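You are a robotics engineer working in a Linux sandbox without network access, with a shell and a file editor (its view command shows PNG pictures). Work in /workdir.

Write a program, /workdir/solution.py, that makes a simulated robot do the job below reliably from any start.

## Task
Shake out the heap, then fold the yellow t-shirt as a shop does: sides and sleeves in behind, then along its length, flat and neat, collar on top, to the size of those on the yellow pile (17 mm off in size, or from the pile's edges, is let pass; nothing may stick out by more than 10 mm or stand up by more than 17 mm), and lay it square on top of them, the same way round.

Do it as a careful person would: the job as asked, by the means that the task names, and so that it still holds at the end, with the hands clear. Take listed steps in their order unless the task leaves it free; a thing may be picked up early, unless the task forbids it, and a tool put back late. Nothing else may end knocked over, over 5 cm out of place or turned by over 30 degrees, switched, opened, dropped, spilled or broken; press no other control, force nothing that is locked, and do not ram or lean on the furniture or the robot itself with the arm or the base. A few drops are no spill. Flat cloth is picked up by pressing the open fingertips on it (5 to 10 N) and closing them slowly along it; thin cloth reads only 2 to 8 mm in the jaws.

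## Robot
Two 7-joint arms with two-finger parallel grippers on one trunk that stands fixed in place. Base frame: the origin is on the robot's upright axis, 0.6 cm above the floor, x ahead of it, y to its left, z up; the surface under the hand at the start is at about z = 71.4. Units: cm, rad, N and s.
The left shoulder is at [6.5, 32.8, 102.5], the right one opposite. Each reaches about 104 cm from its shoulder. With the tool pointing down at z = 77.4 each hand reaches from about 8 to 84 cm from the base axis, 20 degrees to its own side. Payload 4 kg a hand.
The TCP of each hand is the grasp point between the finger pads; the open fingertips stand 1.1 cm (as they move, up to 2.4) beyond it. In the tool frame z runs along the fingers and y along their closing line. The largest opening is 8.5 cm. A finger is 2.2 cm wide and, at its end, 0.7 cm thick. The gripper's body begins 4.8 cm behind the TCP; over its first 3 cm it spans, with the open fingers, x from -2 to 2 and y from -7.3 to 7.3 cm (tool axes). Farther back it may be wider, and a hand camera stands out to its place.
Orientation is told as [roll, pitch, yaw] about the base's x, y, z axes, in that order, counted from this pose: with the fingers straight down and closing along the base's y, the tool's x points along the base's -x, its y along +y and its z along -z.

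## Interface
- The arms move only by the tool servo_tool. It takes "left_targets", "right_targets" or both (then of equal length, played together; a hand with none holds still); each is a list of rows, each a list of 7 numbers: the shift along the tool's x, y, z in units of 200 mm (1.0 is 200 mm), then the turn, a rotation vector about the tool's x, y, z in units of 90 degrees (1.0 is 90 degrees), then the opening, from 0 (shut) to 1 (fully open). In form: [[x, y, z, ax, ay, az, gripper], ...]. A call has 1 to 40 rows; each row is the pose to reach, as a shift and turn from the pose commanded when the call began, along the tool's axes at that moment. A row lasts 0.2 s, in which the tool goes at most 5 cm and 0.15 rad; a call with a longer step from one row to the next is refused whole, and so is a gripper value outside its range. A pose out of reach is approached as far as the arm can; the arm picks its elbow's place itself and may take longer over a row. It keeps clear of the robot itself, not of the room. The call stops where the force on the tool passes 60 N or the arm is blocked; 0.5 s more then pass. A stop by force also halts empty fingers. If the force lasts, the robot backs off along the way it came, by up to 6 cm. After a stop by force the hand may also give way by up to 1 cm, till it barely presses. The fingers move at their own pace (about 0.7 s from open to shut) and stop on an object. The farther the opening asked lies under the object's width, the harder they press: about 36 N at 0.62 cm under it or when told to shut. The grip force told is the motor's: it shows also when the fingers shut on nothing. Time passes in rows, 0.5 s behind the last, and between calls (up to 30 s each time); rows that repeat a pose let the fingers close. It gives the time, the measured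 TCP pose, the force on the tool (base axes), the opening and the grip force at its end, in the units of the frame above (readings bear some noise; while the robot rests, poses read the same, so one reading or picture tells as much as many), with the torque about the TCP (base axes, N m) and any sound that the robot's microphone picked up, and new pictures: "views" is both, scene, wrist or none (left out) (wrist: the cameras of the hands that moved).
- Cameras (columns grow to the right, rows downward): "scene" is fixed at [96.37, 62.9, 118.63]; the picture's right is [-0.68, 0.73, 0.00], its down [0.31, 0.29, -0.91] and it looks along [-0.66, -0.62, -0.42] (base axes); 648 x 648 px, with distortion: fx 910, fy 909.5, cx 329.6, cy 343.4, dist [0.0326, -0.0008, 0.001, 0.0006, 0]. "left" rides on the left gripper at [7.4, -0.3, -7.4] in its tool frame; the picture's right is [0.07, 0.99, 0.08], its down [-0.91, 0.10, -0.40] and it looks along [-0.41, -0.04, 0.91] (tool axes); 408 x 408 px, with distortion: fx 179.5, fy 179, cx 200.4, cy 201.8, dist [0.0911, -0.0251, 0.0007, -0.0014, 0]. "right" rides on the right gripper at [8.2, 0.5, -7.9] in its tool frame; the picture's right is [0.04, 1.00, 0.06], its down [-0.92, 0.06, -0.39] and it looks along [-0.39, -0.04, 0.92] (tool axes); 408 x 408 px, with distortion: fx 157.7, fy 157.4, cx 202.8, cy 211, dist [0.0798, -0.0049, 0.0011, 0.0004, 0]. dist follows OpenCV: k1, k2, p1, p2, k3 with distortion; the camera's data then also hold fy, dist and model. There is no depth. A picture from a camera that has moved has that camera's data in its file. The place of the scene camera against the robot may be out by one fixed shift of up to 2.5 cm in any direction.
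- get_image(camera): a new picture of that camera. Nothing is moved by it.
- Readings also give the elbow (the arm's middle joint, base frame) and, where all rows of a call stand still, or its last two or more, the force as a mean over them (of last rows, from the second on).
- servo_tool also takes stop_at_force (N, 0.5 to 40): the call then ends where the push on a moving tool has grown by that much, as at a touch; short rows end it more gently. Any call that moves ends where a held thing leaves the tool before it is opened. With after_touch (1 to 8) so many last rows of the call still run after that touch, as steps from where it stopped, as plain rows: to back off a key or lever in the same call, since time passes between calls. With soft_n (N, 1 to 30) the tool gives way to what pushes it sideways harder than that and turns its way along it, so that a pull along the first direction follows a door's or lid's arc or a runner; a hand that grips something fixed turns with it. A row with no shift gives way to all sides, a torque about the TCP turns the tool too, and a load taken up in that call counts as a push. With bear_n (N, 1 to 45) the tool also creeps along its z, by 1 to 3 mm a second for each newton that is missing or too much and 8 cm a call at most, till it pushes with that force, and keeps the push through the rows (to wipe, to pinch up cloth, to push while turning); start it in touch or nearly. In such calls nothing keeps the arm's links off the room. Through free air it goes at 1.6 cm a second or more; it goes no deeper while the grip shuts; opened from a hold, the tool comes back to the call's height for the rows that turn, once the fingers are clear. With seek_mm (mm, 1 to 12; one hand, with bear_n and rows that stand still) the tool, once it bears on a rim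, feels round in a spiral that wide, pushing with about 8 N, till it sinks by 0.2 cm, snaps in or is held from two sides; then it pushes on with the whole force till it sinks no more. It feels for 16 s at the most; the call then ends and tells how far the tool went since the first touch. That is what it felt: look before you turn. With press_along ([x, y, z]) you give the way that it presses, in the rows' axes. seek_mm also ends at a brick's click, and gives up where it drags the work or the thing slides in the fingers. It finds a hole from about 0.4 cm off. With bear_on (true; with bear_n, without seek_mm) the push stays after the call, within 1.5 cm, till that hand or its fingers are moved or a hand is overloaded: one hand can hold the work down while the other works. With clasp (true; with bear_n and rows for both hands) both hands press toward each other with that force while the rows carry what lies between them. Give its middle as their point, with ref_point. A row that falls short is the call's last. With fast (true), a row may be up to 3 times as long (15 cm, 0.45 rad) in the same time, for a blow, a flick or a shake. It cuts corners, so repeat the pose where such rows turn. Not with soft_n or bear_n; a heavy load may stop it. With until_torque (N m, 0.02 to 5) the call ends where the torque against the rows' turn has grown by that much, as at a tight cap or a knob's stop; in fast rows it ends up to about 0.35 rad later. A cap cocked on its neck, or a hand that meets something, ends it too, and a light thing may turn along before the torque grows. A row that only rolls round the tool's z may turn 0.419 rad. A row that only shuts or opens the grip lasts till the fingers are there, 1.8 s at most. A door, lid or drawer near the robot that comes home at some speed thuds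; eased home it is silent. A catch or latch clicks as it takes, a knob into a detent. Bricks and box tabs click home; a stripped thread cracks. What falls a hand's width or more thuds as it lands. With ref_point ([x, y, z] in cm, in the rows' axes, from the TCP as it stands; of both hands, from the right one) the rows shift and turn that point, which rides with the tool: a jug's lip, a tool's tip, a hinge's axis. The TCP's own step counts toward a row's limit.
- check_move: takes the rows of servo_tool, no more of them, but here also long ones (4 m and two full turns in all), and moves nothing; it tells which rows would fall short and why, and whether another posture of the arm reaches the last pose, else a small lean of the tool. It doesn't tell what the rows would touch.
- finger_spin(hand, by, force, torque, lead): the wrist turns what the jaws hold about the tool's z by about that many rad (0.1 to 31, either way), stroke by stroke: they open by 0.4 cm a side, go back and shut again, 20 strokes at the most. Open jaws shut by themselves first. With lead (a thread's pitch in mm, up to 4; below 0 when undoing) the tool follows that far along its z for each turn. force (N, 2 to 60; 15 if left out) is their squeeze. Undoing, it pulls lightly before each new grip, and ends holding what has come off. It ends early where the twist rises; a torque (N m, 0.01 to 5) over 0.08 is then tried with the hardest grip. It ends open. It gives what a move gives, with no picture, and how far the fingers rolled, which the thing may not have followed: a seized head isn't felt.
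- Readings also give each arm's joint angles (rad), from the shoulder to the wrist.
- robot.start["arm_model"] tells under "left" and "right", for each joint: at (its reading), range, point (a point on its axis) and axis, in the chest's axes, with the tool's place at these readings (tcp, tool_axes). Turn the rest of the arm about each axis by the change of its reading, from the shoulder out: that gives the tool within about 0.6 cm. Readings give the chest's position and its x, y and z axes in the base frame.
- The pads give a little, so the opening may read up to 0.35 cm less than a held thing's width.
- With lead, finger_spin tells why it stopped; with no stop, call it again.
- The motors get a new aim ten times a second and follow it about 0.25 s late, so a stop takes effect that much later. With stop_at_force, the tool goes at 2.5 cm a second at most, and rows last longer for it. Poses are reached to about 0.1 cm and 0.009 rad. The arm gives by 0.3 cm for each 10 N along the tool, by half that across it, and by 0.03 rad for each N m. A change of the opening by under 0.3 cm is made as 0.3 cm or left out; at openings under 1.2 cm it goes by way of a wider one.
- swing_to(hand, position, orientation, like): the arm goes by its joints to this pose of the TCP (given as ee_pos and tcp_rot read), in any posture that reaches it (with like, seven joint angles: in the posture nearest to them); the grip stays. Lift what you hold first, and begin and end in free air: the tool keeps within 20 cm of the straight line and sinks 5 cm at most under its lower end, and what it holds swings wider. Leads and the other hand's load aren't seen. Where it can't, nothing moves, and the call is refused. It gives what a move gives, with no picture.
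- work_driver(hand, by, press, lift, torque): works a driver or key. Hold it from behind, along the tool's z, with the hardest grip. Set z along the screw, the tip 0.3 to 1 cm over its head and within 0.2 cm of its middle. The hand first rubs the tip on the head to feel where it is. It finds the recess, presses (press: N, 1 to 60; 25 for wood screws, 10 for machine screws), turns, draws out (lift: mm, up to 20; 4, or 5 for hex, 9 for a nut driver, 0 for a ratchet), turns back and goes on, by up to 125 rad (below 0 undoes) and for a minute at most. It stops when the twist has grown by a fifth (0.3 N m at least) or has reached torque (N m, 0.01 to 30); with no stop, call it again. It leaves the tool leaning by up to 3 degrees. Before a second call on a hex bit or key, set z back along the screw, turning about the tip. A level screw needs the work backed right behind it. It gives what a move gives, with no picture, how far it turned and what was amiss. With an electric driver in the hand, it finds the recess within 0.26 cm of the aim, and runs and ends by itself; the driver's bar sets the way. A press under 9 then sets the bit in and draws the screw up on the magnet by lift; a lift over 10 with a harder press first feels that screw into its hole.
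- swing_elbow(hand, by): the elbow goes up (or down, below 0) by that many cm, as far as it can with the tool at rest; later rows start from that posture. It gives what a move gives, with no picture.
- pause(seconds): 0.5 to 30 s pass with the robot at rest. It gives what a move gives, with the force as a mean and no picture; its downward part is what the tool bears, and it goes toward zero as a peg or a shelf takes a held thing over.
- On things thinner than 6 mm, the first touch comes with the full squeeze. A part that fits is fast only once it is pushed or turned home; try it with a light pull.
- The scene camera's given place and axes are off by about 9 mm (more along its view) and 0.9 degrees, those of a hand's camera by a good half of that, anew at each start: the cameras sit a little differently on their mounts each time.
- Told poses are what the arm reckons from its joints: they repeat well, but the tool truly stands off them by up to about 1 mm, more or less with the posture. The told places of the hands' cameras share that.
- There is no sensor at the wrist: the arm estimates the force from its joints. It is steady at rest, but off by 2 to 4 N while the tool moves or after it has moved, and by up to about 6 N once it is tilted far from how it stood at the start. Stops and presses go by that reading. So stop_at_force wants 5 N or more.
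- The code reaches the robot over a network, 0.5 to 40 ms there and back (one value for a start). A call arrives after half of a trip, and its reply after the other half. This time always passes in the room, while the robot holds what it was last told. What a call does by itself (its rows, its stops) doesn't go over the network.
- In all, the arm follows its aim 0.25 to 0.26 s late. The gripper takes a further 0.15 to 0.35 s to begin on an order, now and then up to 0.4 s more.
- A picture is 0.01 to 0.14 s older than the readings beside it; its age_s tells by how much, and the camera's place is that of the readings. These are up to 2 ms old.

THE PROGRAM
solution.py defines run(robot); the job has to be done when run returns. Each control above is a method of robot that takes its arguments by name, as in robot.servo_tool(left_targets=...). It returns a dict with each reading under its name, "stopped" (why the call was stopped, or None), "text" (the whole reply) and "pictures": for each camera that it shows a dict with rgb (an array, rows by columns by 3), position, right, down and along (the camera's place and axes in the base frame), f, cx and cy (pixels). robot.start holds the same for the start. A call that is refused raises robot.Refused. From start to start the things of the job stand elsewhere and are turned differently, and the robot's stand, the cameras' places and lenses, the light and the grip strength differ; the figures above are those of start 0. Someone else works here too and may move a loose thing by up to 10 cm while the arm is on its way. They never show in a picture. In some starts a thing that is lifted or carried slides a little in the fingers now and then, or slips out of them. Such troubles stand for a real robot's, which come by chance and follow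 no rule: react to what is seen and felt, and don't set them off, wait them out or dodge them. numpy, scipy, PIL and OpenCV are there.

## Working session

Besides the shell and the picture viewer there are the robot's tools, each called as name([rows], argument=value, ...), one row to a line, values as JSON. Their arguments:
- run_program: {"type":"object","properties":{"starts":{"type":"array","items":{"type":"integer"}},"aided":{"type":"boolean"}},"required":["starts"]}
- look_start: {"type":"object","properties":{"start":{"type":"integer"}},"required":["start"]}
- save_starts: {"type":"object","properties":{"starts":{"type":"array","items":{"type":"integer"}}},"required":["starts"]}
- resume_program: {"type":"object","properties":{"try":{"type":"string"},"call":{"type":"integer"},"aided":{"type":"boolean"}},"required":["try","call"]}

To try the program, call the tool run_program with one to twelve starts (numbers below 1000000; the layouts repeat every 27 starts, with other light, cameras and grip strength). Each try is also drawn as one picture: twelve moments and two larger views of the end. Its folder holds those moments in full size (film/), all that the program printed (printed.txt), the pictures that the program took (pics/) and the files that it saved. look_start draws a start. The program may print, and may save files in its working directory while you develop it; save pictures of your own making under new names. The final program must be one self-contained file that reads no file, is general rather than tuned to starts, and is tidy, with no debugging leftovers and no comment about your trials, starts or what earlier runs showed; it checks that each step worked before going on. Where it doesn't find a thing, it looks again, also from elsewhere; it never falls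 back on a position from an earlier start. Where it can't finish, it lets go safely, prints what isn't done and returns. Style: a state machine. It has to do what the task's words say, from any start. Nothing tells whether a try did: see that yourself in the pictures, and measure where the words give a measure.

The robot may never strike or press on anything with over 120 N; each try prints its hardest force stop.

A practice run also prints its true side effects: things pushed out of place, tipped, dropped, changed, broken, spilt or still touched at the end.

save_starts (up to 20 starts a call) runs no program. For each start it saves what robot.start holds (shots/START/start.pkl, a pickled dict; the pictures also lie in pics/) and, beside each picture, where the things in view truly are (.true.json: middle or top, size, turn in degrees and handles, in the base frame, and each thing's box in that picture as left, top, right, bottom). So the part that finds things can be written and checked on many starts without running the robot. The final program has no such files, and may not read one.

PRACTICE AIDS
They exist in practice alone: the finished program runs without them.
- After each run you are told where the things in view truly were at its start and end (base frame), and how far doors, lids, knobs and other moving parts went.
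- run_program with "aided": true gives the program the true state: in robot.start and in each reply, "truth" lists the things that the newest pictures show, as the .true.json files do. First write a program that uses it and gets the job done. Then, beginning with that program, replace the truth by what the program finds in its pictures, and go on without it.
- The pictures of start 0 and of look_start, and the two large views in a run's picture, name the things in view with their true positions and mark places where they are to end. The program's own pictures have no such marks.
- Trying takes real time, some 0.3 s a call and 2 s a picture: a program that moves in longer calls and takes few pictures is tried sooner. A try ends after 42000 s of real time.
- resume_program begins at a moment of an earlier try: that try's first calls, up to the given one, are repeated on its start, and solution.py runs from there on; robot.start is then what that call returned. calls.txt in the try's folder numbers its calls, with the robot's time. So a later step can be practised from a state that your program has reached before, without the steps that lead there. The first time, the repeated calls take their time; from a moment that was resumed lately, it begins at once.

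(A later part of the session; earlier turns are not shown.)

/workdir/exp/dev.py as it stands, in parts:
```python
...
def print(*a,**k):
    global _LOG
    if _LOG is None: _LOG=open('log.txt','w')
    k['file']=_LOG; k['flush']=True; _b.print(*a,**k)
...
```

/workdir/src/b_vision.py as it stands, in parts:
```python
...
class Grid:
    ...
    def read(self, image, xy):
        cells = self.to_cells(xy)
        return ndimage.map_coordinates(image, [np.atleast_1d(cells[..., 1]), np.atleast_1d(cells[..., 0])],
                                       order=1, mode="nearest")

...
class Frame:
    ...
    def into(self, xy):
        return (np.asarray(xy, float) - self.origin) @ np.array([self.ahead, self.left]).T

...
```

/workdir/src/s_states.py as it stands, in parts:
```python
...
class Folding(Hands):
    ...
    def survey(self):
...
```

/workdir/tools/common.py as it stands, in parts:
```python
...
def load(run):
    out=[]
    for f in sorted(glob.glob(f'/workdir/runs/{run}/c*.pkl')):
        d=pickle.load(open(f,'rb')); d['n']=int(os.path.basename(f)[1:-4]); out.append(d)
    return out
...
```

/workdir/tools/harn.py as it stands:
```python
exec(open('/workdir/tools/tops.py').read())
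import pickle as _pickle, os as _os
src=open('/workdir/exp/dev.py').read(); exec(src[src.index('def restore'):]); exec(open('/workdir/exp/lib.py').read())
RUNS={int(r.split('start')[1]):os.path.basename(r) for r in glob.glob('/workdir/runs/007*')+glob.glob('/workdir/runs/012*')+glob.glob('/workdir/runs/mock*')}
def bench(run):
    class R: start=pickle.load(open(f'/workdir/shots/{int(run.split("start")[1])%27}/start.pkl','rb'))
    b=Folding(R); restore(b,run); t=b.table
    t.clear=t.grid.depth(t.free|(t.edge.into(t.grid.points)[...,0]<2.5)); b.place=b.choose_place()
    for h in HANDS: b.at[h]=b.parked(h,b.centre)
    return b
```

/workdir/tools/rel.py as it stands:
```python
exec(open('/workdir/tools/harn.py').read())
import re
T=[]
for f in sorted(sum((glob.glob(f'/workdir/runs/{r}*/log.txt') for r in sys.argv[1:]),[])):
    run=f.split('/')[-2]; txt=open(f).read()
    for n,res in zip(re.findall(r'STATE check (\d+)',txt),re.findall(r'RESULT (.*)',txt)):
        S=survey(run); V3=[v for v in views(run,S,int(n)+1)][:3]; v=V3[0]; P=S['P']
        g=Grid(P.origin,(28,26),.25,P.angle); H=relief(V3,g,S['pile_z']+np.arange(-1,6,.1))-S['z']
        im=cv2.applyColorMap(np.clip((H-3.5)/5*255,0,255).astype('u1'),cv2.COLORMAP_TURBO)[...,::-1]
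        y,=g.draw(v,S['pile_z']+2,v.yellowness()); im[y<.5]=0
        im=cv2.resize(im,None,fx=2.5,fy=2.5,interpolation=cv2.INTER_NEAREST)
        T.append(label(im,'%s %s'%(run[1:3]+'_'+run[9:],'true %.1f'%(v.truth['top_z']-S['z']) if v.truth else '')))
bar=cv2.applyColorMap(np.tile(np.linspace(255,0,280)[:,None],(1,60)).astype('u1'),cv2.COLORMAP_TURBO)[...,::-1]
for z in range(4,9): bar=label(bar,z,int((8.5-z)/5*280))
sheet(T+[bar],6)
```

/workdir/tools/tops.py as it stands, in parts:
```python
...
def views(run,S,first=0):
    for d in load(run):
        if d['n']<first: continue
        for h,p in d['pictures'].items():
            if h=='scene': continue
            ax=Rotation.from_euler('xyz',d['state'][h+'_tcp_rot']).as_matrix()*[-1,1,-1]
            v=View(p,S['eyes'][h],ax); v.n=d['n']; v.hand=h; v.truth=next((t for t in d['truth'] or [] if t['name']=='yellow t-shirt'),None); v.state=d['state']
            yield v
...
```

View /workdir/view/a.png

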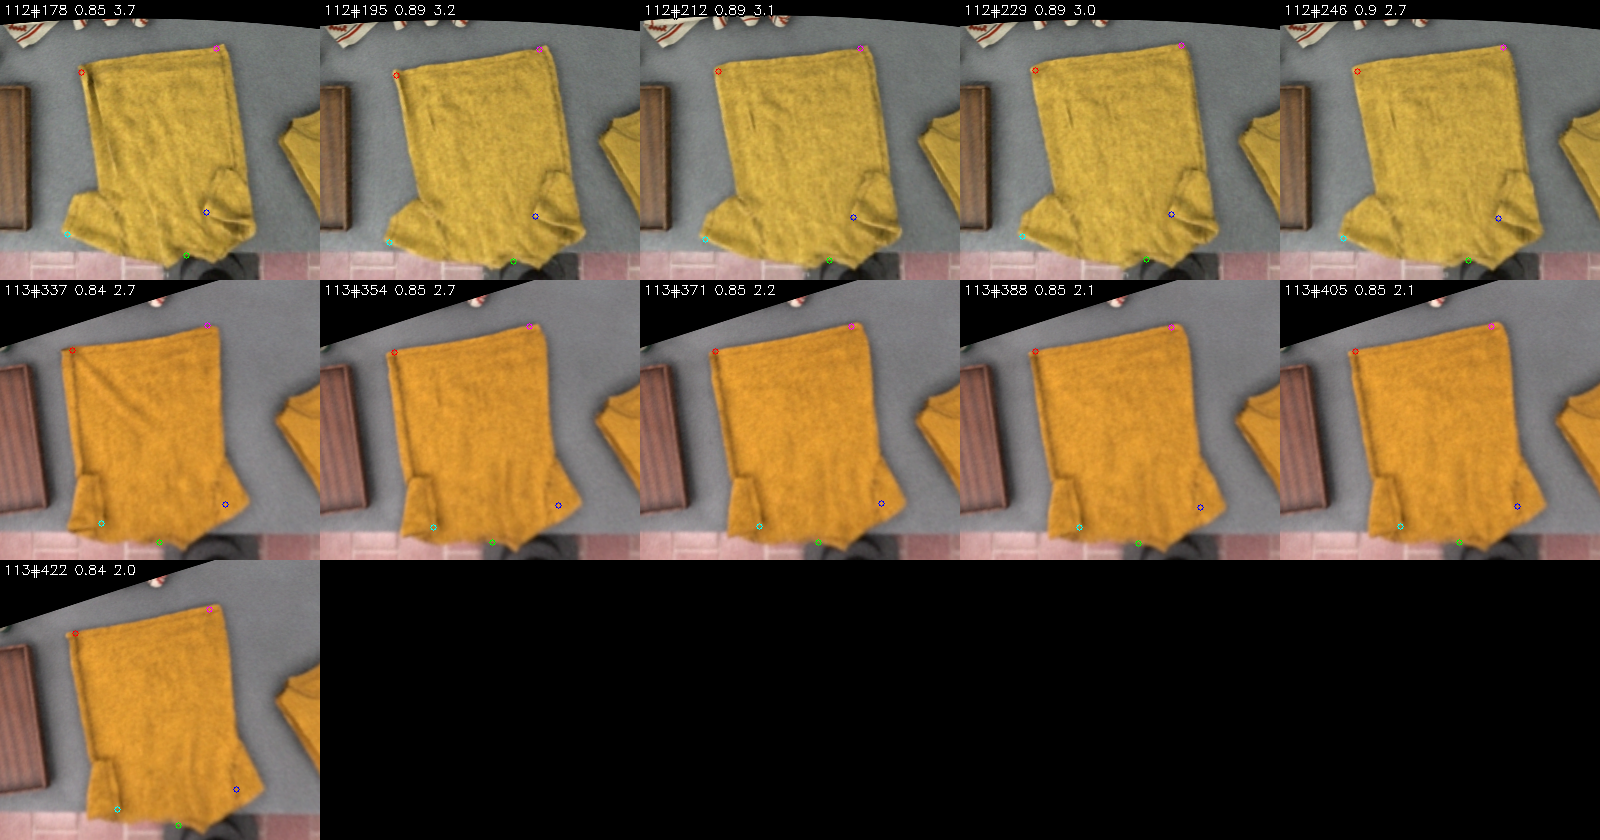

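```bash
cd /workdir && cat > tools/hemw.py <<'EOF'
exec(open('/workdir/tools/harn.py').read())
import re
for f in sorted(sum((glob.glob(f'/workdir/runs/{r}*/log.txt') for r in sys.argv[1:]),[])):
    txt=open(f).read(); run=f.split('/')[-2]
    for m in re.finditer(r'STRIP ((?:(?!STRIP).)*?)RESULT ([^\n]*)',txt,re.S):
        S=survey(run); P=S['P']
        prof=eval(re.search(r'\[\(.*?\)\]',m[1])[0])
        T=re.findall(r'truth (\[\[.*\]\]) neck (\[.*?\])',txt[:m.start()])[-1]; c0=np.array(eval(T[0]))
        pre=m[1].split('PACKET')[0]; c1=np.array(eval(re.findall(r'truth (\[\[.*\]\]) neck',pre)[-1]))
        T=re.findall(r'truth (\[\[.*\]\]) neck (\[.*?\])',m[1])[-1]; c2=np.array(eval(T[0]))
        fin=eval(re.search(r'\[\(.*?\)\]',m[2])[0])
        d=lambda c: np.linalg.norm(c[0]-c[1])
        e=P.into(c2[:2,:2]); e=e[np.argsort(e[:,1])]
        print('%-13s'%run,'strip',' '.join('%.1f'%(b-a) for _,a,b in prof),'| d %.1f %.1f %4.1f'%(d(c0),d(c1),d(c2)),'| corners',np.round(e.ravel(),1),'| fin',' '.join('%.1f/%.1f'%(a,b) for _,a,b in fin))
EOF
python3 tools/hemw.py 023 024 025
```

```text
023_start54   strip 17.1 17.4 17.2 17.6 17.7 | d 6.8 9.3 13.0 | corners [ 5.7 -9.9  7.6  3. ] | fin -7.7/8.9 -8.3/9.6 -10.0/10.0 -10.2/10.1 -8.3/9.9
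023_start55   strip 17.1 17.7 17.7 18.3 18.2 | d 4.8 7.6 11.0 | corners [ 6.9 -9.4  8.1  1.5] | fin -8.9/9.1 -9.4/9.4 -10.1/9.5 -11.0/9.4 -9.9/8.7
023_start56   strip 18.2 18.8 18.9 19.4 19.2 | d 8.0 9.7 12.7 | corners [ 6.4 -9.1  7.1  3.6] | fin -9.6/8.9 -10.0/9.1 -10.2/9.1 -10.2/9.6 -10.0/8.9
023_start57   strip 17.2 18.2 18.3 18.4 18.1 | d 11.9 13.6 15.8 | corners [ 7.5 -6.9  7.6  8.9] | fin -9.1/9.2 -9.9/9.7 -9.8/10.2 -9.7/10.5 -9.3/9.5
023_start60   strip 18.5 19.0 19.2 19.3 18.7 | d 8.6 9.9 12.8 | corners [ 8.7 -6.5  8.8  6.2] | fin -9.3/9.0 -9.6/9.2 -9.8/9.4 -9.8/9.5 -9.8/9.5
023_start64   strip 18.2 17.6 18.1 18.1 17.8 | d 10.4 10.2 14.1 | corners [ 8.3 -4.8  8.   9.2] | fin -8.4/9.3 -8.6/10.0 -8.9/10.3 -9.1/10.4 -9.1/10.0
023_start67   strip 17.0 17.5 17.5 17.5 17.4 | d 7.0 3.7 13.2 | corners [ 8.  -7.8  9.5  5.4] | fin -8.6/8.6 -9.1/9.3 -9.6/9.6 -9.9/10.6 -9.9/10.0
023_start74   strip 17.2 17.6 17.7 17.8 18.0 | d 6.4 10.4 13.0 | corners [ 6.8 -8.6  8.2  4.3] | fin -8.6/8.7 -9.1/9.1 -10.0/9.5 -10.5/9.8 -10.5/9.5
024_start100  strip 15.9 16.9 16.7 15.7 15.5 | d 4.8 4.1  7.5 | corners [ 9.  -6.2  9.3  1.2] | fin -8.0/8.8 -8.4/8.8 -8.8/9.0 -9.3/8.9 -9.3/9.0
024_start101  strip 16.6 17.0 17.2 17.4 17.1 | d 3.9 6.6  9.4 | corners [ 8.7 -5.9  8.6  3.5] | fin -8.2/8.3 -8.4/8.6 -9.0/8.7 -9.7/8.6 -9.7/8.5
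024_start81   strip 17.2 16.8 17.4 17.7 17.8 | d 8.7 7.4 11.1 | corners [ 9.3 -4.9  9.1  6.2] | fin -8.9/8.5 -9.4/9.0 -9.4/9.2 -9.6/9.3 -9.5/8.9
024_start83   strip 15.8 17.3 18.0 18.0 17.6 | d 6.3 5.5 13.2 | corners [ 8.4 -8.5  7.6  4.7] | fin -9.0/9.3 -9.5/9.8 -9.8/9.9 -9.9/10.4 -9.7/9.2
024_start88   strip 16.5 17.5 17.7 17.4 16.9 | d 9.6 8.7 13.8 | corners [ 9.3 -6.9  9.8  6.8] | fin -8.5/8.7 -9.1/9.1 -9.6/9.4 -9.8/9.5 -9.9/9.7
024_start89   strip 16.6 17.7 18.1 18.2 17.6 | d 4.6 5.6 11.8 | corners [ 5.8 -6.3  7.1  5.4] | fin -9.3/8.9 -9.5/9.3 -9.8/9.4 -9.8/9.6 -9.3/9.0
024_start91   strip 16.1 16.8 17.6 17.8 17.8 | d 4.6 4.3  8.2 | corners [ 7.5 -4.6  9.4  3.3] | fin -8.4/9.0 -8.8/9.3 -9.0/9.6 -9.2/9.8 -9.1/9.6
024_start93   strip 17.0 17.6 17.7 17.8 17.8 | d 8.1 6.9 17.3 | corners [  9.2 -10.9   9.2   6.5] | fin -9.0/9.4 -9.7/9.7 -10.3/9.9 -10.8/10.1 -11.2/10.2
024_start95   strip 15.9 16.9 17.0 17.4 17.9 | d 3.8 4.3 11.7 | corners [ 7.4 -6.1  9.3  5.4] | fin -8.0/9.2 -8.4/9.4 -8.9/9.6 -9.1/9.9 -9.4/10.0
024_start96   strip 16.5 16.9 17.4 17.6 17.4 | d 5.7 5.9 13.1 | corners [ 7.6 -7.9 10.   5. ] | fin -8.3/9.1 -8.5/9.4 -9.0/9.7 -9.5/10.4 -9.3/10.8
025_start109  strip 16.2 16.7 17.5 17.4 17.6 | d 5.7 5.0  9.0 | corners [ 5.2 -2.8  9.3  5.1] | fin -8.7/9.1 -8.6/9.3 -8.7/9.5 -8.8/9.6 -8.4/9.5
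025_start113  strip 16.0 16.8 17.3 17.9 17.9 | d 3.2 6.0 14.9 | corners [ 8.7 -7.3  9.3  7.6] | fin -9.1/9.0 -9.1/9.6 -9.4/10.3 -9.6/10.9 -9.2/11.1
025_start119  strip 15.6 16.6 17.0 17.5 17.5 | d 5.7 3.8 10.9 | corners [10.1 -7.5  9.   3.3] | fin -8.3/8.4 -8.5/8.8 -8.8/8.9 -9.1/9.1 -9.1/9.1
025_start120  strip 15.6 16.5 17.3 18.0 17.4 | d 3.0 2.7  9.2 | corners [ 8.1 -5.9  6.4  3.1] | fin -8.8/8.4 -9.5/8.8 -10.1/9.4 -10.5/9.9 -10.7/8.6
025_start124  strip 16.1 16.7 17.2 17.6 17.8 | d 6.1 6.4  8.4 | corners [ 7.6 -3.8  8.1  4.5] | fin -8.7/8.8 -8.8/8.8 -9.2/9.2 -9.4/9.3 -9.4/9.1
025_start125  strip 17.2 17.5 18.1 18.2 17.9 | d 8.1 6.3 16.3 | corners [ 7.  -8.7  9.5  7.4] | fin -9.2/9.3 -10.0/9.7 -10.4/10.0 -10.6/9.8 -9.5/9.8
025_start126  strip 16.1 16.7 17.4 17.4 18.0 | d 3.6 2.8  9.1 | corners [ 8.2 -5.8  7.6  3.3] | fin -8.2/8.6 -8.4/9.2 -8.9/9.5 -9.4/9.6 -9.5/9.3
025_start129  strip 16.5 17.2 17.5 17.8 17.9 | d 5.9 6.2 14.8 | corners [  6.8 -12.7   9.1   1.6] | fin -9.5/9.1 -10.5/9.1 -11.0/8.9 -12.4/8.9 -10.2/8.6
025_start129  strip 16.0 16.7 17.2 17.6 17.8 | d 4.6 5.9 12.0 | corners [ 5.1 -6.5  9.2  4.7] | fin -8.7/9.1 -9.2/8.9 -9.7/8.7 -9.9/9.2 -10.0/9.0
025_start131  strip 15.5 16.2 16.8 16.8 17.0 | d 2.9 4.0 10.2 | corners [ 6.6 -7.1  6.7  3.1] | fin -8.5/8.5 -8.8/8.6 -9.2/8.6 -9.4/8.8 -9.3/8.7
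025_start132  strip 15.6 16.4 16.9 17.0 17.7 | d 4.3 2.7  7.6 | corners [ 8.  -4.7  8.2  2.9] | fin -7.9/8.9 -8.5/8.8 -8.9/9.1 -9.4/9.4 -9.4/9.3
025_start134  strip 16.3 16.9 17.7 17.8 17.9 | d 5.0 4.0 13.7 | corners [ 9.6 -4.4  7.8  9.2] | fin -8.6/9.2 -8.7/9.9 -8.9/10.5 -8.8/11.1 -8.6/10.5
```

```bash
cd /workdir && cat > /tmp/t.py <<'EOF'
exec(open('/workdir/tools/harn.py').read())
import re
for f in sorted(glob.glob('/workdir/runs/025*/log.txt')+glob.glob('/workdir/runs/024*/log.txt')):
    run=f.split('/')[-2]; txt=open(f).read(); S=survey(run); P=S['P']
    for n,res in list(zip(re.findall(r'STATE check (\d+)',txt),re.findall(r'RESULT (.*)',txt)))[:1]:
        v=next(views(run,S,int(n)+1)); t=v.truth
        c=P.into(np.array(t['corners'])[:,:2])
        print(run, np.round(c,1).tolist(), re.sub(r'(\d\.\d)\d+',r'\1',res)[:50])
print(t); d=pickle.load(open(f'/workdir/runs/{run}/c{v.n:03d}.pkl','rb')); print(d['truth'])
EOF
python3 /tmp/t.py; ls runs/025_start109 | head -20; cat runs/025_start109/printed.txt | head -30
```

```text
024_start100 [[8.3, -8.9], [12.1, 5.4], [-9.4, 8.4], [-11.3, -7.6]] [-0.2  0.0] -2.8 23.3 17.4 0.8 0.5 0.3 HEIGHT 6.8 
024_start101 [[8.8, -9.3], [10.9, 6.9], [-10.7, 7.7], [-10.4, -7.7]] [-0.3 -0.1] -3.6 22.7 17.3 0.6 0.6 0.6 HEIGHT 6.9 
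024_start81 [[-10.7, -8.8], [8.9, -10.0], [9.6, 8.4], [-10.7, 8.6]] [-0.1 -0.2] -0.6 22.7 18.3 0.4 0.3 0.3 HEIGHT 7.1 
024_start83 [[-10.1, -9.0], [9.6, -8.2], [9.2, 8.6], [-10.9, 9.1]] [-0.1  0.0] -1.3 22.8 19.2 1.1 0.7 0.4 HEIGHT 6.9 
024_start88 [[7.3, -9.8], [8.9, 9.7], [-10.8, 7.8], [-10.8, -8.3]] [-0.5 -0.0] -1.3 22.2 18.4 0.7 0.6 0.3 HEIGHT 6.6 
024_start89 [[9.7, -8.8], [9.9, 7.9], [-11.7, 7.5], [-10.5, -8.9]] [-0.5 -0.1] 0.7 23.7 18.6 1.2 0.3 0.5 HEIGHT 6.3 7
024_start91 [[-10.4, -8.0], [10.3, -8.7], [9.7, 9.3], [-9.4, 8.7]] [0.3 0.2] -0.0 23.1 18.2 0.7 0.3 0.5 HEIGHT 7.4 7.
024_start93 [[9.2, -10.9], [9.6, 10.1], [-10.3, 9.0], [-10.0, -8.8]] [-0.0 -0.0] -2.2 23.0 19.7 1.9 0.9 0.7 HEIGHT 6.5 
024_start95 [[9.2, -8.8], [9.2, 9.8], [-10.1, 9.2], [-10.9, -7.7]] [0.0 0.4] -0.9 23.1 18.2 0.7 0.6 0.4 HEIGHT 6.8 7.
024_start96 [[7.9, -9.1], [8.2, 11.2], [-10.7, 8.7], [-10.5, -7.6]] [-0.4  0.4] 0.0 22.4 18.4 1.5 1.0 0.5 HEIGHT 7.0 7
025_start109 [[-10.4, -8.9], [9.9, -8.3], [8.8, 8.6], [-11.0, 8.6]] [-0.6  0.3] 1.0 22.6 17.9 0.5 0.3 HEIGHT 6.8 8.0 6
025_start113 [[-10.5, -8.5], [9.9, -8.0], [9.3, 10.1], [-9.9, 8.7]] [-0.4  0.3] 3.0 22.5 19.2 1.7 0.6 HEIGHT 6.9 7.5 6
025_start119 [[10.4, -8.0], [9.9, 8.8], [-9.9, 8.5], [-9.8, -7.9]] [0.1 0.1] -0.9 22.4 17.4 0.0 0.3 HEIGHT 6.6 7.7 49
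025_start120 [[9.1, -10.6], [9.4, 7.8], [-10.9, 7.9], [-10.7, -8.2]] [-0.2 -0.3] -1.9 23.0 18.8 1.3 1.0 HEIGHT 6.8 7.9 
025_start124 [[9.0, -9.6], [10.0, 8.0], [-10.7, 7.7], [-10.7, -8.4]] [-0.2  0.  ] -0.5 22.9 18.0 0.2 0.3 HEIGHT 7.0 7.7
025_start125 [[-10.1, -9.0], [10.7, -8.5], [9.6, 9.3], [-10.0, 9.2]] [ 0.5  -0.1] -0.7 23.7 19.6 1.3 0.6 HEIGHT 6.4 7.4
025_start126 [[-11.1, -7.6], [10.3, -9.1], [11.0, 8.7], [-10.3, 8.3]] [0.2  0.2] -1.4 23.6 18.0 0.6 0.5 HEIGHT 6.7 7.4 5
025_start129 [[7.1, -12.8], [10.1, 8.2], [-8.9, 9.4], [-10.9, -8.0]] [-0.0 -0.9] -7.2 23.3 19.6 3.0 0.8 HEIGHT 7.1 7.8 
025_start131 [[-9.9, -8.2], [9.8, -8.8], [10.9, 8.0], [-9.4, 8.5]] [ 0.2 -0.2] -1.3 23.4 17.5 0.6 0.3 HEIGHT 7.4 8.2 
025_start132 [[-10.9, -7.3], [9.8, -8.9], [10.2, 8.6], [-11.0, 7.7]] [-0.2  0.1] -1.6 23.1 17.7 0.3 0.6 HEIGHT 7.2 7.8 
025_start134 [[-10.1, -8.5], [9.2, -8.7], [8.0, 10.5], [-11.2, 8.2]] [-0.1  0.7] 3.4 22.7 18.8 1.7 0.6 HEIGHT 6.8 7.4 5
{'name': 'yellow t-shirt', 'centre': [65.7, -17.3, 76.9], 'corners': [[63.8, -30.0, 76.9], [79.6, -19.0, 76.6], [67.6, -4.0, 77.6], [53.2, -17.0, 77.4]], 'top_z': 78.8, 'own_corners': [[68.2, -5.2, 76.1], [77.5, -15.3, 75.8], [71.5, -14.4, 76.3], [70.2, -18.4, 76.1]], 'lies_open': 0.29, 'neck': [74.7, -10.6, 75.8]}
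[{'name': 'yellow t-shirt', 'centre': [65.7, -17.3, 76.9], 'corners': [[63.8, -30.0, 76.9], [79.6, -19.0, 76.6], [67.6, -4.0, 77.6], [53.2, -17.0, 77.4]], 'top_z': 78.8, 'own_corners': [[68.2, -5.2, 76.1], [77.5, -15.3, 75.8], [71.5, -14.4, 76.3], [70.2, -18.4, 76.1]], 'lies_open': 0.29, 'neck': [74.7, -10.6, 75.8]}, {'name': 'folded yellow t-shirt', 'centre': [67.1, -17.2, 74.6], 'size': [18.9, 22.9, 2.1], 'yaw': -55.0, 'tilt': 0, 'foot_top_z': [73.6, 75.6]}, {'name': 'folded yellow t-shirt', 'centre': [66.6, -17.4, 72.5], 'size': [18.9, 22.9, 2.1], 'yaw': -58.0, 'tilt': 0, 'foot_top_z': [71.2, 73.7]}, {'name': 'welcome tray', 'centre': [57.6, 57.4, 72.7], 'size': [27.4, 28.4, 2.4], 'yaw': -88.0, 'tilt': 0, 'foot_top_z': [71.5, 73.9]}]
c005.pkl
c008.pkl
c011.pkl
c014.pkl
c017.pkl
c020.pkl
c023.pkl
c026.pkl
c029.pkl
c032.pkl
c035.pkl
c038.pkl
c041.pkl
c044.pkl
c047.pkl
c054.pkl
c055.pkl
c060.pkl
c066.pkl
c071.pkl
```

```bash
cd /workdir && cat src/b_vision.py
```

```text
# ---------------------------------------------------------------- seeing

INNER_SLOPE = 0.6        # of a hand camera's last ray, against the tool's axis, that passes the fingers
RED = 0.55               # log(red / green) over the table's that parts the print's red from the cloth


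class Eye:
    """What has been learnt about one hand's camera."""

    def __init__(self):
        self.mount = np.zeros(6)            # shift and turn from the told place, in its own axes
        self.table_tint = np.zeros(2)       # log(red / green), log(green / blue)
        self.cloth_tint = 0.85              # log(green / blue) of the cloth over the table's
        self.outer_slope = 0.4              # of its last ray on the side away from the fingers


class View:
    """A picture of a hand's camera, with the camera's place."""

    def __init__(self, picture, eye, tool_axes):
        self.rgb = np.asarray(picture["rgb"])
        self.eye = eye
        self.tool_axes = tool_axes
        self.told = (np.array(picture["position"], float),
                     np.array([picture["right"], picture["down"], picture["along"]], float).T)
        self.matrix = np.array([[picture["f"], 0, picture["cx"]],
                                [0, picture.get("fy", picture["f"]), picture["cy"]], [0, 0, 1]], float)
        self.dist = np.array(picture.get("dist", np.zeros(5)), float)
        self.logs = np.log(cv2.GaussianBlur(self.rgb.astype(np.float32), (0, 0), 0.7) + 4)
        self.remount(eye.mount)

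    def remount(self, mount):
        position, axes = self.told
        self.position = position + axes @ mount[:3]
        self.axes = axes @ cv2.Rodrigues(mount[3:])[0]

    def pixels(self, points):
        """Where points of the base frame show; far outside the picture if they don't."""
        local = (points - self.position.astype(points.dtype)) @ self.axes.astype(points.dtype)
        depth = np.maximum(local[..., 2], 0.1)
        x, y = local[..., 0] / depth, local[..., 1] / depth
        k1, k2, p1, p2, k3 = self.dist.tolist()
        r2 = np.minimum(x * x + y * y, 4.0)
        gain = 1 + r2 * (k1 + r2 * (k2 + r2 * k3))
        (fx, _, cx), (_, fy, cy) = self.matrix[:2].tolist()
        u = fx * (x * gain + 2 * p1 * x * y + p2 * (r2 + 2 * x * x)) + cx
        v = fy * (y * gain + 2 * p2 * x * y + p1 * (r2 + 2 * y * y)) + cy
        return np.stack([np.where(r2 < 3.0, u, -1000), v], -1)

    def clear(self):
        """The part of the picture that the hand itself doesn't hide."""
        ray = self.tool_axes @ [-INNER_SLOPE, 0, 1]
        mask = np.zeros(self.rgb.shape[:2], np.float32)
        mask[2:int(self.pixels(self.position + ray)[1]), 2:-2] = 1
        return mask

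    def outer_slope(self):
        slopes = np.arange(0.1, 0.8, 0.01)
        rows = self.pixels(self.position + np.c_[slopes, 0 * slopes, 0 * slopes + 1] @ self.tool_axes.T)[:, 1]
        return slopes[np.argmin(np.abs(rows - 12))]

    def tints(self):
        """How much redder and how much yellower than the table each pixel is."""
        red, green, blue = np.moveaxis(self.logs, -1, 0)
        redder, yellower = self.eye.table_tint.tolist()
        return red - green - redder, green - blue - yellower

    def yellowness(self):
        """About 1 on the cloth and 0 on the table."""
        redder, yellower = self.tints()
        share = (1 - np.exp(-yellower)) / float(1 - np.exp(-self.eye.cloth_tint))
        hue = (redder < np.minimum(0.7 * yellower, RED)) & (redder > -0.12)
        return np.where(hue, share, np.minimum(share, 0)).astype(np.float32)

    def redness(self):
        return (self.tints()[0] > RED).astype(np.float32)

    def bareness(self):
        """1 where the picture is smooth and has the table's colour."""
        redder, yellower = (cv2.GaussianBlur(t, (0, 0), 1.5) for t in self.tints())
        rough = ndimage.gaussian_gradient_magnitude(self.logs[..., 2], 1.2)
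        return ((np.abs(redder) < 0.07) & (np.abs(yellower) < 0.15) & (rough < 0.035)).astype(np.float32)


class Grid:
    """A map of a level rectangle seen from above; its rows run against the way `up`."""

    def __init__(self, centre, size, cell, up=0.0):
        self.cell = cell
        self.shape = (int(size[0] / cell), int(size[1] / cell))
        self.steps = -cell * np.array([across(heading(up)), heading(up)])
        self.corner = np.asarray(centre[:2]) - np.array(self.shape[::-1]) / 2 @ self.steps
        rows, cols = np.indices(self.shape)
        self.points = self.to_xy(np.stack([cols, rows], -1)).astype(np.float32)

    def to_xy(self, cells):
        return self.corner + np.asarray(cells, float) @ self.steps

    def to_cells(self, xy):
        return (np.asarray(xy) - self.corner) @ self.steps.T / self.cell ** 2

    def draw(self, view, z, *images):
        """Images of the view, laid on the level z."""
        uv = view.pixels(np.dstack([self.points, np.full(self.shape, z, np.float32)])).astype(np.float32)
        return [cv2.remap(image, uv, None, cv2.INTER_LINEAR) for image in images]

    def read(self, image, xy):
        cells = self.to_cells(xy)
        return ndimage.map_coordinates(image, [np.atleast_1d(cells[..., 1]), np.atleast_1d(cells[..., 0])],
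                                       order=1, mode="nearest")

    def fill(self, polygon):
        corners = np.round(16 * self.to_cells(polygon)).astype(np.int32)
        return cv2.fillPoly(np.zeros(self.shape, np.uint8), [corners], 1, shift=4) > 0

    def depth(self, mask):
        """How far inside the mask each cell lies; below 0 outside."""
        inside = cv2.distanceTransform(mask.astype(np.uint8), cv2.DIST_L2, 5)
        outside = cv2.distanceTransform((~mask).astype(np.uint8), cv2.DIST_L2, 5)
        return self.cell * np.clip(np.where(mask, inside - 0.5, 0.5 - outside), -1e4, 1e4)

    def grown(self, mask, by):
        return self.depth(mask) > -by

    def area(self, mask):
        return np.count_nonzero(mask) * self.cell ** 2

    def patches(self, mask, least):
        """The connected parts of the mask with at least that area, largest first."""
        _, labels, stats, _ = cv2.connectedComponentsWithStats(mask.astype(np.uint8), connectivity=4)
        areas = stats[1:, cv2.CC_STAT_AREA] * self.cell ** 2
        return [labels == k + 1 for k in np.argsort(-areas) if areas[k] >= least]

    def middle(self, mask):
        return self.points[mask].mean(0, dtype=float)

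    def outline(self, mask):
        contours = cv2.findContours(mask.astype(np.uint8), cv2.RETR_EXTERNAL, cv2.CHAIN_APPROX_NONE)[0]
        return self.to_xy(max(contours, key=len)[:, 0])

    def hull(self, mask):
        return self.to_xy(cv2.convexHull(cv2.findNonZero(mask.astype(np.uint8)))[:, 0])


class Frame:
    """A place and a bearing on the table; its coordinates are (ahead, to the left)."""

    def __init__(self, origin, angle):
        self.origin, self.angle = np.array(origin[:2], float), float(angle)
        self.ahead = heading(angle)
        self.left = across(self.ahead)

    def out(self, local):
        return self.origin + np.asarray(local, float) @ np.array([self.ahead, self.left])

    def into(self, xy):
        return (np.asarray(xy, float) - self.origin) @ np.array([self.ahead, self.left]).T

    @staticmethod
    def matching(local, xy):
        """The frame that brings the local points nearest to the seen ones."""
        a, b = local - local.mean(0), xy - xy.mean(0)
        angle = np.arctan2((a[:, 0] * b[:, 1] - a[:, 1] * b[:, 0]).sum(), (a * b).sum())
        return Frame(xy.mean(0) - Frame((0, 0), angle).out(local.mean(0)), angle)


# The print's white spots (small hub, window, large hub) from a folded shirt's middle, collar ahead.
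PRINT_SPOTS = np.array([[-6.1, -3.6], [-0.5, 2.35], [-5.0, 3.0]])


def find_prints(view, centre, span, z):
    """The white spots of each whole print that lies flat on the level z."""
    grid = Grid(centre, (span, span), max(0.15, span / 600))
    yellow, red, blue = grid.draw(view, z, view.yellowness(), view.redness(), view.rgb[..., 2].astype(np.float32))
    found = []
    for cloth in grid.patches(yellow > 0.5, 150):
        inner = grid.fill(grid.outline(cloth)) & ~cloth
        if grid.area(inner) < 25 or grid.area(inner & (red > 0.5)) < 3:
            continue
        white = inner & (blue > 0.4 * np.median(blue[cloth]) + 0.6 * np.percentile(blue[inner], 95))
        spots = np.array([grid.middle(s) for s in grid.patches(white, 0.3)[:3]])
        if len(spots) < 3:
            continue
        spots = spots[np.argsort(np.linalg.norm(np.roll(spots, 1, 0) - np.roll(spots, 2, 0), axis=1))]
        if np.abs(Frame.matching(PRINT_SPOTS, spots).out(PRINT_SPOTS) - spots).max() < 0.8:
            found.append(spots)
    return found


def learn_colours(view, pile, z):
    """Takes the tints of table and cloth for the view's camera from the pile and its surroundings."""
    grid = Grid(pile.origin, (44, 44), 0.4)
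    logs, clear = grid.draw(view, z, view.logs, view.clear())
    depth = grid.depth(grid.fill(pile.out(rectangle(21, 18))))
    tints = -np.diff(logs, axis=2)
    ring, top = (clear > 0.99) & (depth < -4) & (depth > -8), (clear > 0.99) & (depth > 1) & (depth < 3)
    if grid.area(ring) > 100 and grid.area(top) > 30:
        view.eye.table_tint = np.median(tints[ring], 0)
        view.eye.cloth_tint = float(np.median(tints[top][:, 1]) - view.eye.table_tint[1])


Sighting = namedtuple("Sighting", "view spots pixels")


def calibrate(sightings, z, felt_z=None):
    """Fits the cameras' mounts and the spots' place to the sightings; gives the spots and their height."""
    eyes = list(dict.fromkeys(s.view.eye for s in sightings))
    spread = np.tile([0.4, 0.4, 0.8, 0.008, 0.008, 0.008], len(eyes))

    def misfit(x):
        points = np.c_[x[:6].reshape(3, 2), [x[6]] * 3]
        errors = [x[7:] / spread, [(x[6] - z) / 2 if felt_z is None else (x[6] - felt_z) / 0.1]]
        for view, _, pixels in sightings:
            view.remount(x[7:].reshape(-1, 6)[eyes.index(view.eye)])
            errors.append((view.pixels(points) - pixels).ravel() / 0.3)
        return np.concatenate(errors)

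    guess = np.r_[np.median([s.spots for s in sightings], 0).ravel(), z, 0 * spread]
    fit = optimize.least_squares(misfit, guess, loss="soft_l1", max_nfev=80)
    if np.abs(fit.fun).max() > 8:
        return None
    for eye, mount in zip(eyes, fit.x[7:].reshape(-1, 6)):
        eye.mount = mount
    return fit.x[:6].reshape(3, 2), float(fit.x[6])


class Table:
    """The table's top round the shirt: where it is bare, and its near edge."""

    def __init__(self, views, heap, z):
        self.grid = grid = Grid(heap, (130, 130), 0.5)
        near = np.linalg.norm(grid.points - heap, axis=2)
        bare, cloth = np.zeros(grid.shape, bool), np.zeros(grid.shape, bool)
        for view in views:
            smooth, yellow = grid.draw(view, z, view.bareness() * view.clear(), view.yellowness())
            for patch in grid.patches(grid.grown(smooth > 0.5, -0.7), 500):
                if near[patch].min() < 20:
                    bare |= grid.grown(patch, 1.2)
            for patch in grid.patches(yellow > 0.6, 80):
                if near[patch].min() < 5:
                    cloth |= grid.fill(grid.hull(patch))
        if grid.area(bare) < 1000:
            raise Trouble("the table round the shirt wasn't seen")
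        hull = grid.hull(bare)
        self.top = grid.depth(grid.fill(hull))
        free = (bare | grid.grown(cloth, 3.5)) & (self.top > 0)
        self.free = ~np.any(grid.patches(~free, 8), 0)
        self.room = grid.depth(self.free)
        self.edge = self.near_edge(grid.outline(self.top > 0), grid.depth(bare), heap)
        self.clear = grid.depth(self.free | (self.edge.into(grid.points)[..., 0] < 2.5))

    def off_things(self, xy):
        """How far these places lie from the other things."""
        return self.grid.read(self.clear, xy)

    def near_edge(self, rim, bare_depth, heap):
        """A frame on the edge that faces the robot, pointing across the table."""
        rim = rim[self.grid.read(bare_depth, rim) > -0.8]
        best = (0, None)
        for angle in angle_of(heap) + np.radians(np.arange(-60, 60, 1.0)):
            offsets = rim @ heading(angle)
            on = offsets < offsets.min() + 1.5
            best = max(best, (on.sum(), on), key=lambda b: b[0])
        points = rim[best[1]]
        ahead = np.linalg.svd(points - points.mean(0), full_matrices=False)[2][1]
        ahead *= np.sign(ahead @ (heap - points.mean(0)))
        return Frame(heap - ((heap - points.mean(0)) @ ahead) * ahead, angle_of(ahead))


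def find_heap(views, pile, z):
    """The middle of the largest yellow patch that lies on bare table and isn't the pile, or None."""
    grid = Grid((60, 0), (110, 190), 0.5)
    best = (0, None)
    for view in views:
        yellow, bare = grid.draw(view, z + 3, view.yellowness() * view.clear(), view.bareness())
        yellow[grid.fill(pile.out(rectangle(27, 23)))] = 0
        for patch in grid.patches(yellow > 0.7, 80):
            ring = grid.grown(patch, 6) & ~grid.grown(patch, 3)
            if bare[ring].mean() > 0.35:
                best = max(best, (grid.area(patch), grid.middle(patch)), key=lambda b: b[0])
    return best[1]


def find_cloth(view, centre, z, hidden):
    """The largest yellow silhouette on the level z, without the box whose corners are given; or None."""
    grid = Grid(centre, (84, 84), 0.2)
    yellow, red, green = grid.draw(view, z, view.yellowness(), view.redness(), view.logs[..., 1])
    if hidden is not None:
        rays = hidden - view.position
        shadow = view.position[:2] + rays[:, :2] * (z - view.position[2]) / rays[:, 2:]
        yellow[grid.fill(cv2.convexHull(shadow.astype(np.float32))[:, 0])] = 0
    patches = grid.patches(yellow > 0.55, 30)
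    if not patches:
        return None
    mask = grid.fill(grid.outline(patches[0]))
    inked = np.zeros_like(mask)
    for hole in grid.patches(grid.grown(grid.grown(mask, 6), -6) & ~patches[0], 0.5):
        if grid.area(hole & (red > 0.5)) > max(0.3, 0.08 * grid.area(hole)):
            inked |= hole
    return Blot(grid, mask | inked, inked, inked & (red < 0.1) & (green < np.median(green[mask]) - 0.5))


def relief(views, grid, levels):
    """For each cell, the level at which the grain of the cloth matches best between the views."""
    def blurred(image, by):
        return cv2.GaussianBlur(image, (0, 0), by)

    def likeness(a, b):
        ab, aa, bb = (blurred(image, 1 / grid.cell) for image in (a * b, a * a, b * b))
        return ab / np.sqrt(aa * bb + 1e-6)

    grains = []
    for view in views:
        shade = np.log(view.rgb[..., :2].mean(2, dtype=np.float32) + 4)
        grain = blurred(shade, 0.6) - blurred(shade, 2.5)
        grains.append(grain / np.sqrt(blurred(grain * grain, 3) + 1e-5))
    matches = []
    for z in levels:
        drawn = [grid.draw(view, z, grain)[0] for view, grain in zip(views, grains)]
        matches.append(sum(likeness(*pair) for pair in combinations(drawn, 2)))
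    return levels[np.argmax(matches, 0)]
```

```bash
cd /workdir && sed -i 's/for n,res in zip(re.findall(r.STATE check (\\d+).,txt),re.findall(r.RESULT (.\*).,txt)):/for n in re.findall(r"STATE stack \\d+(?:(?!STATE).)*STATE check (\\d+)",txt,re.S):/' tools/rel.py && python3 tools/rel.py 025
```

```text
(no output)
```

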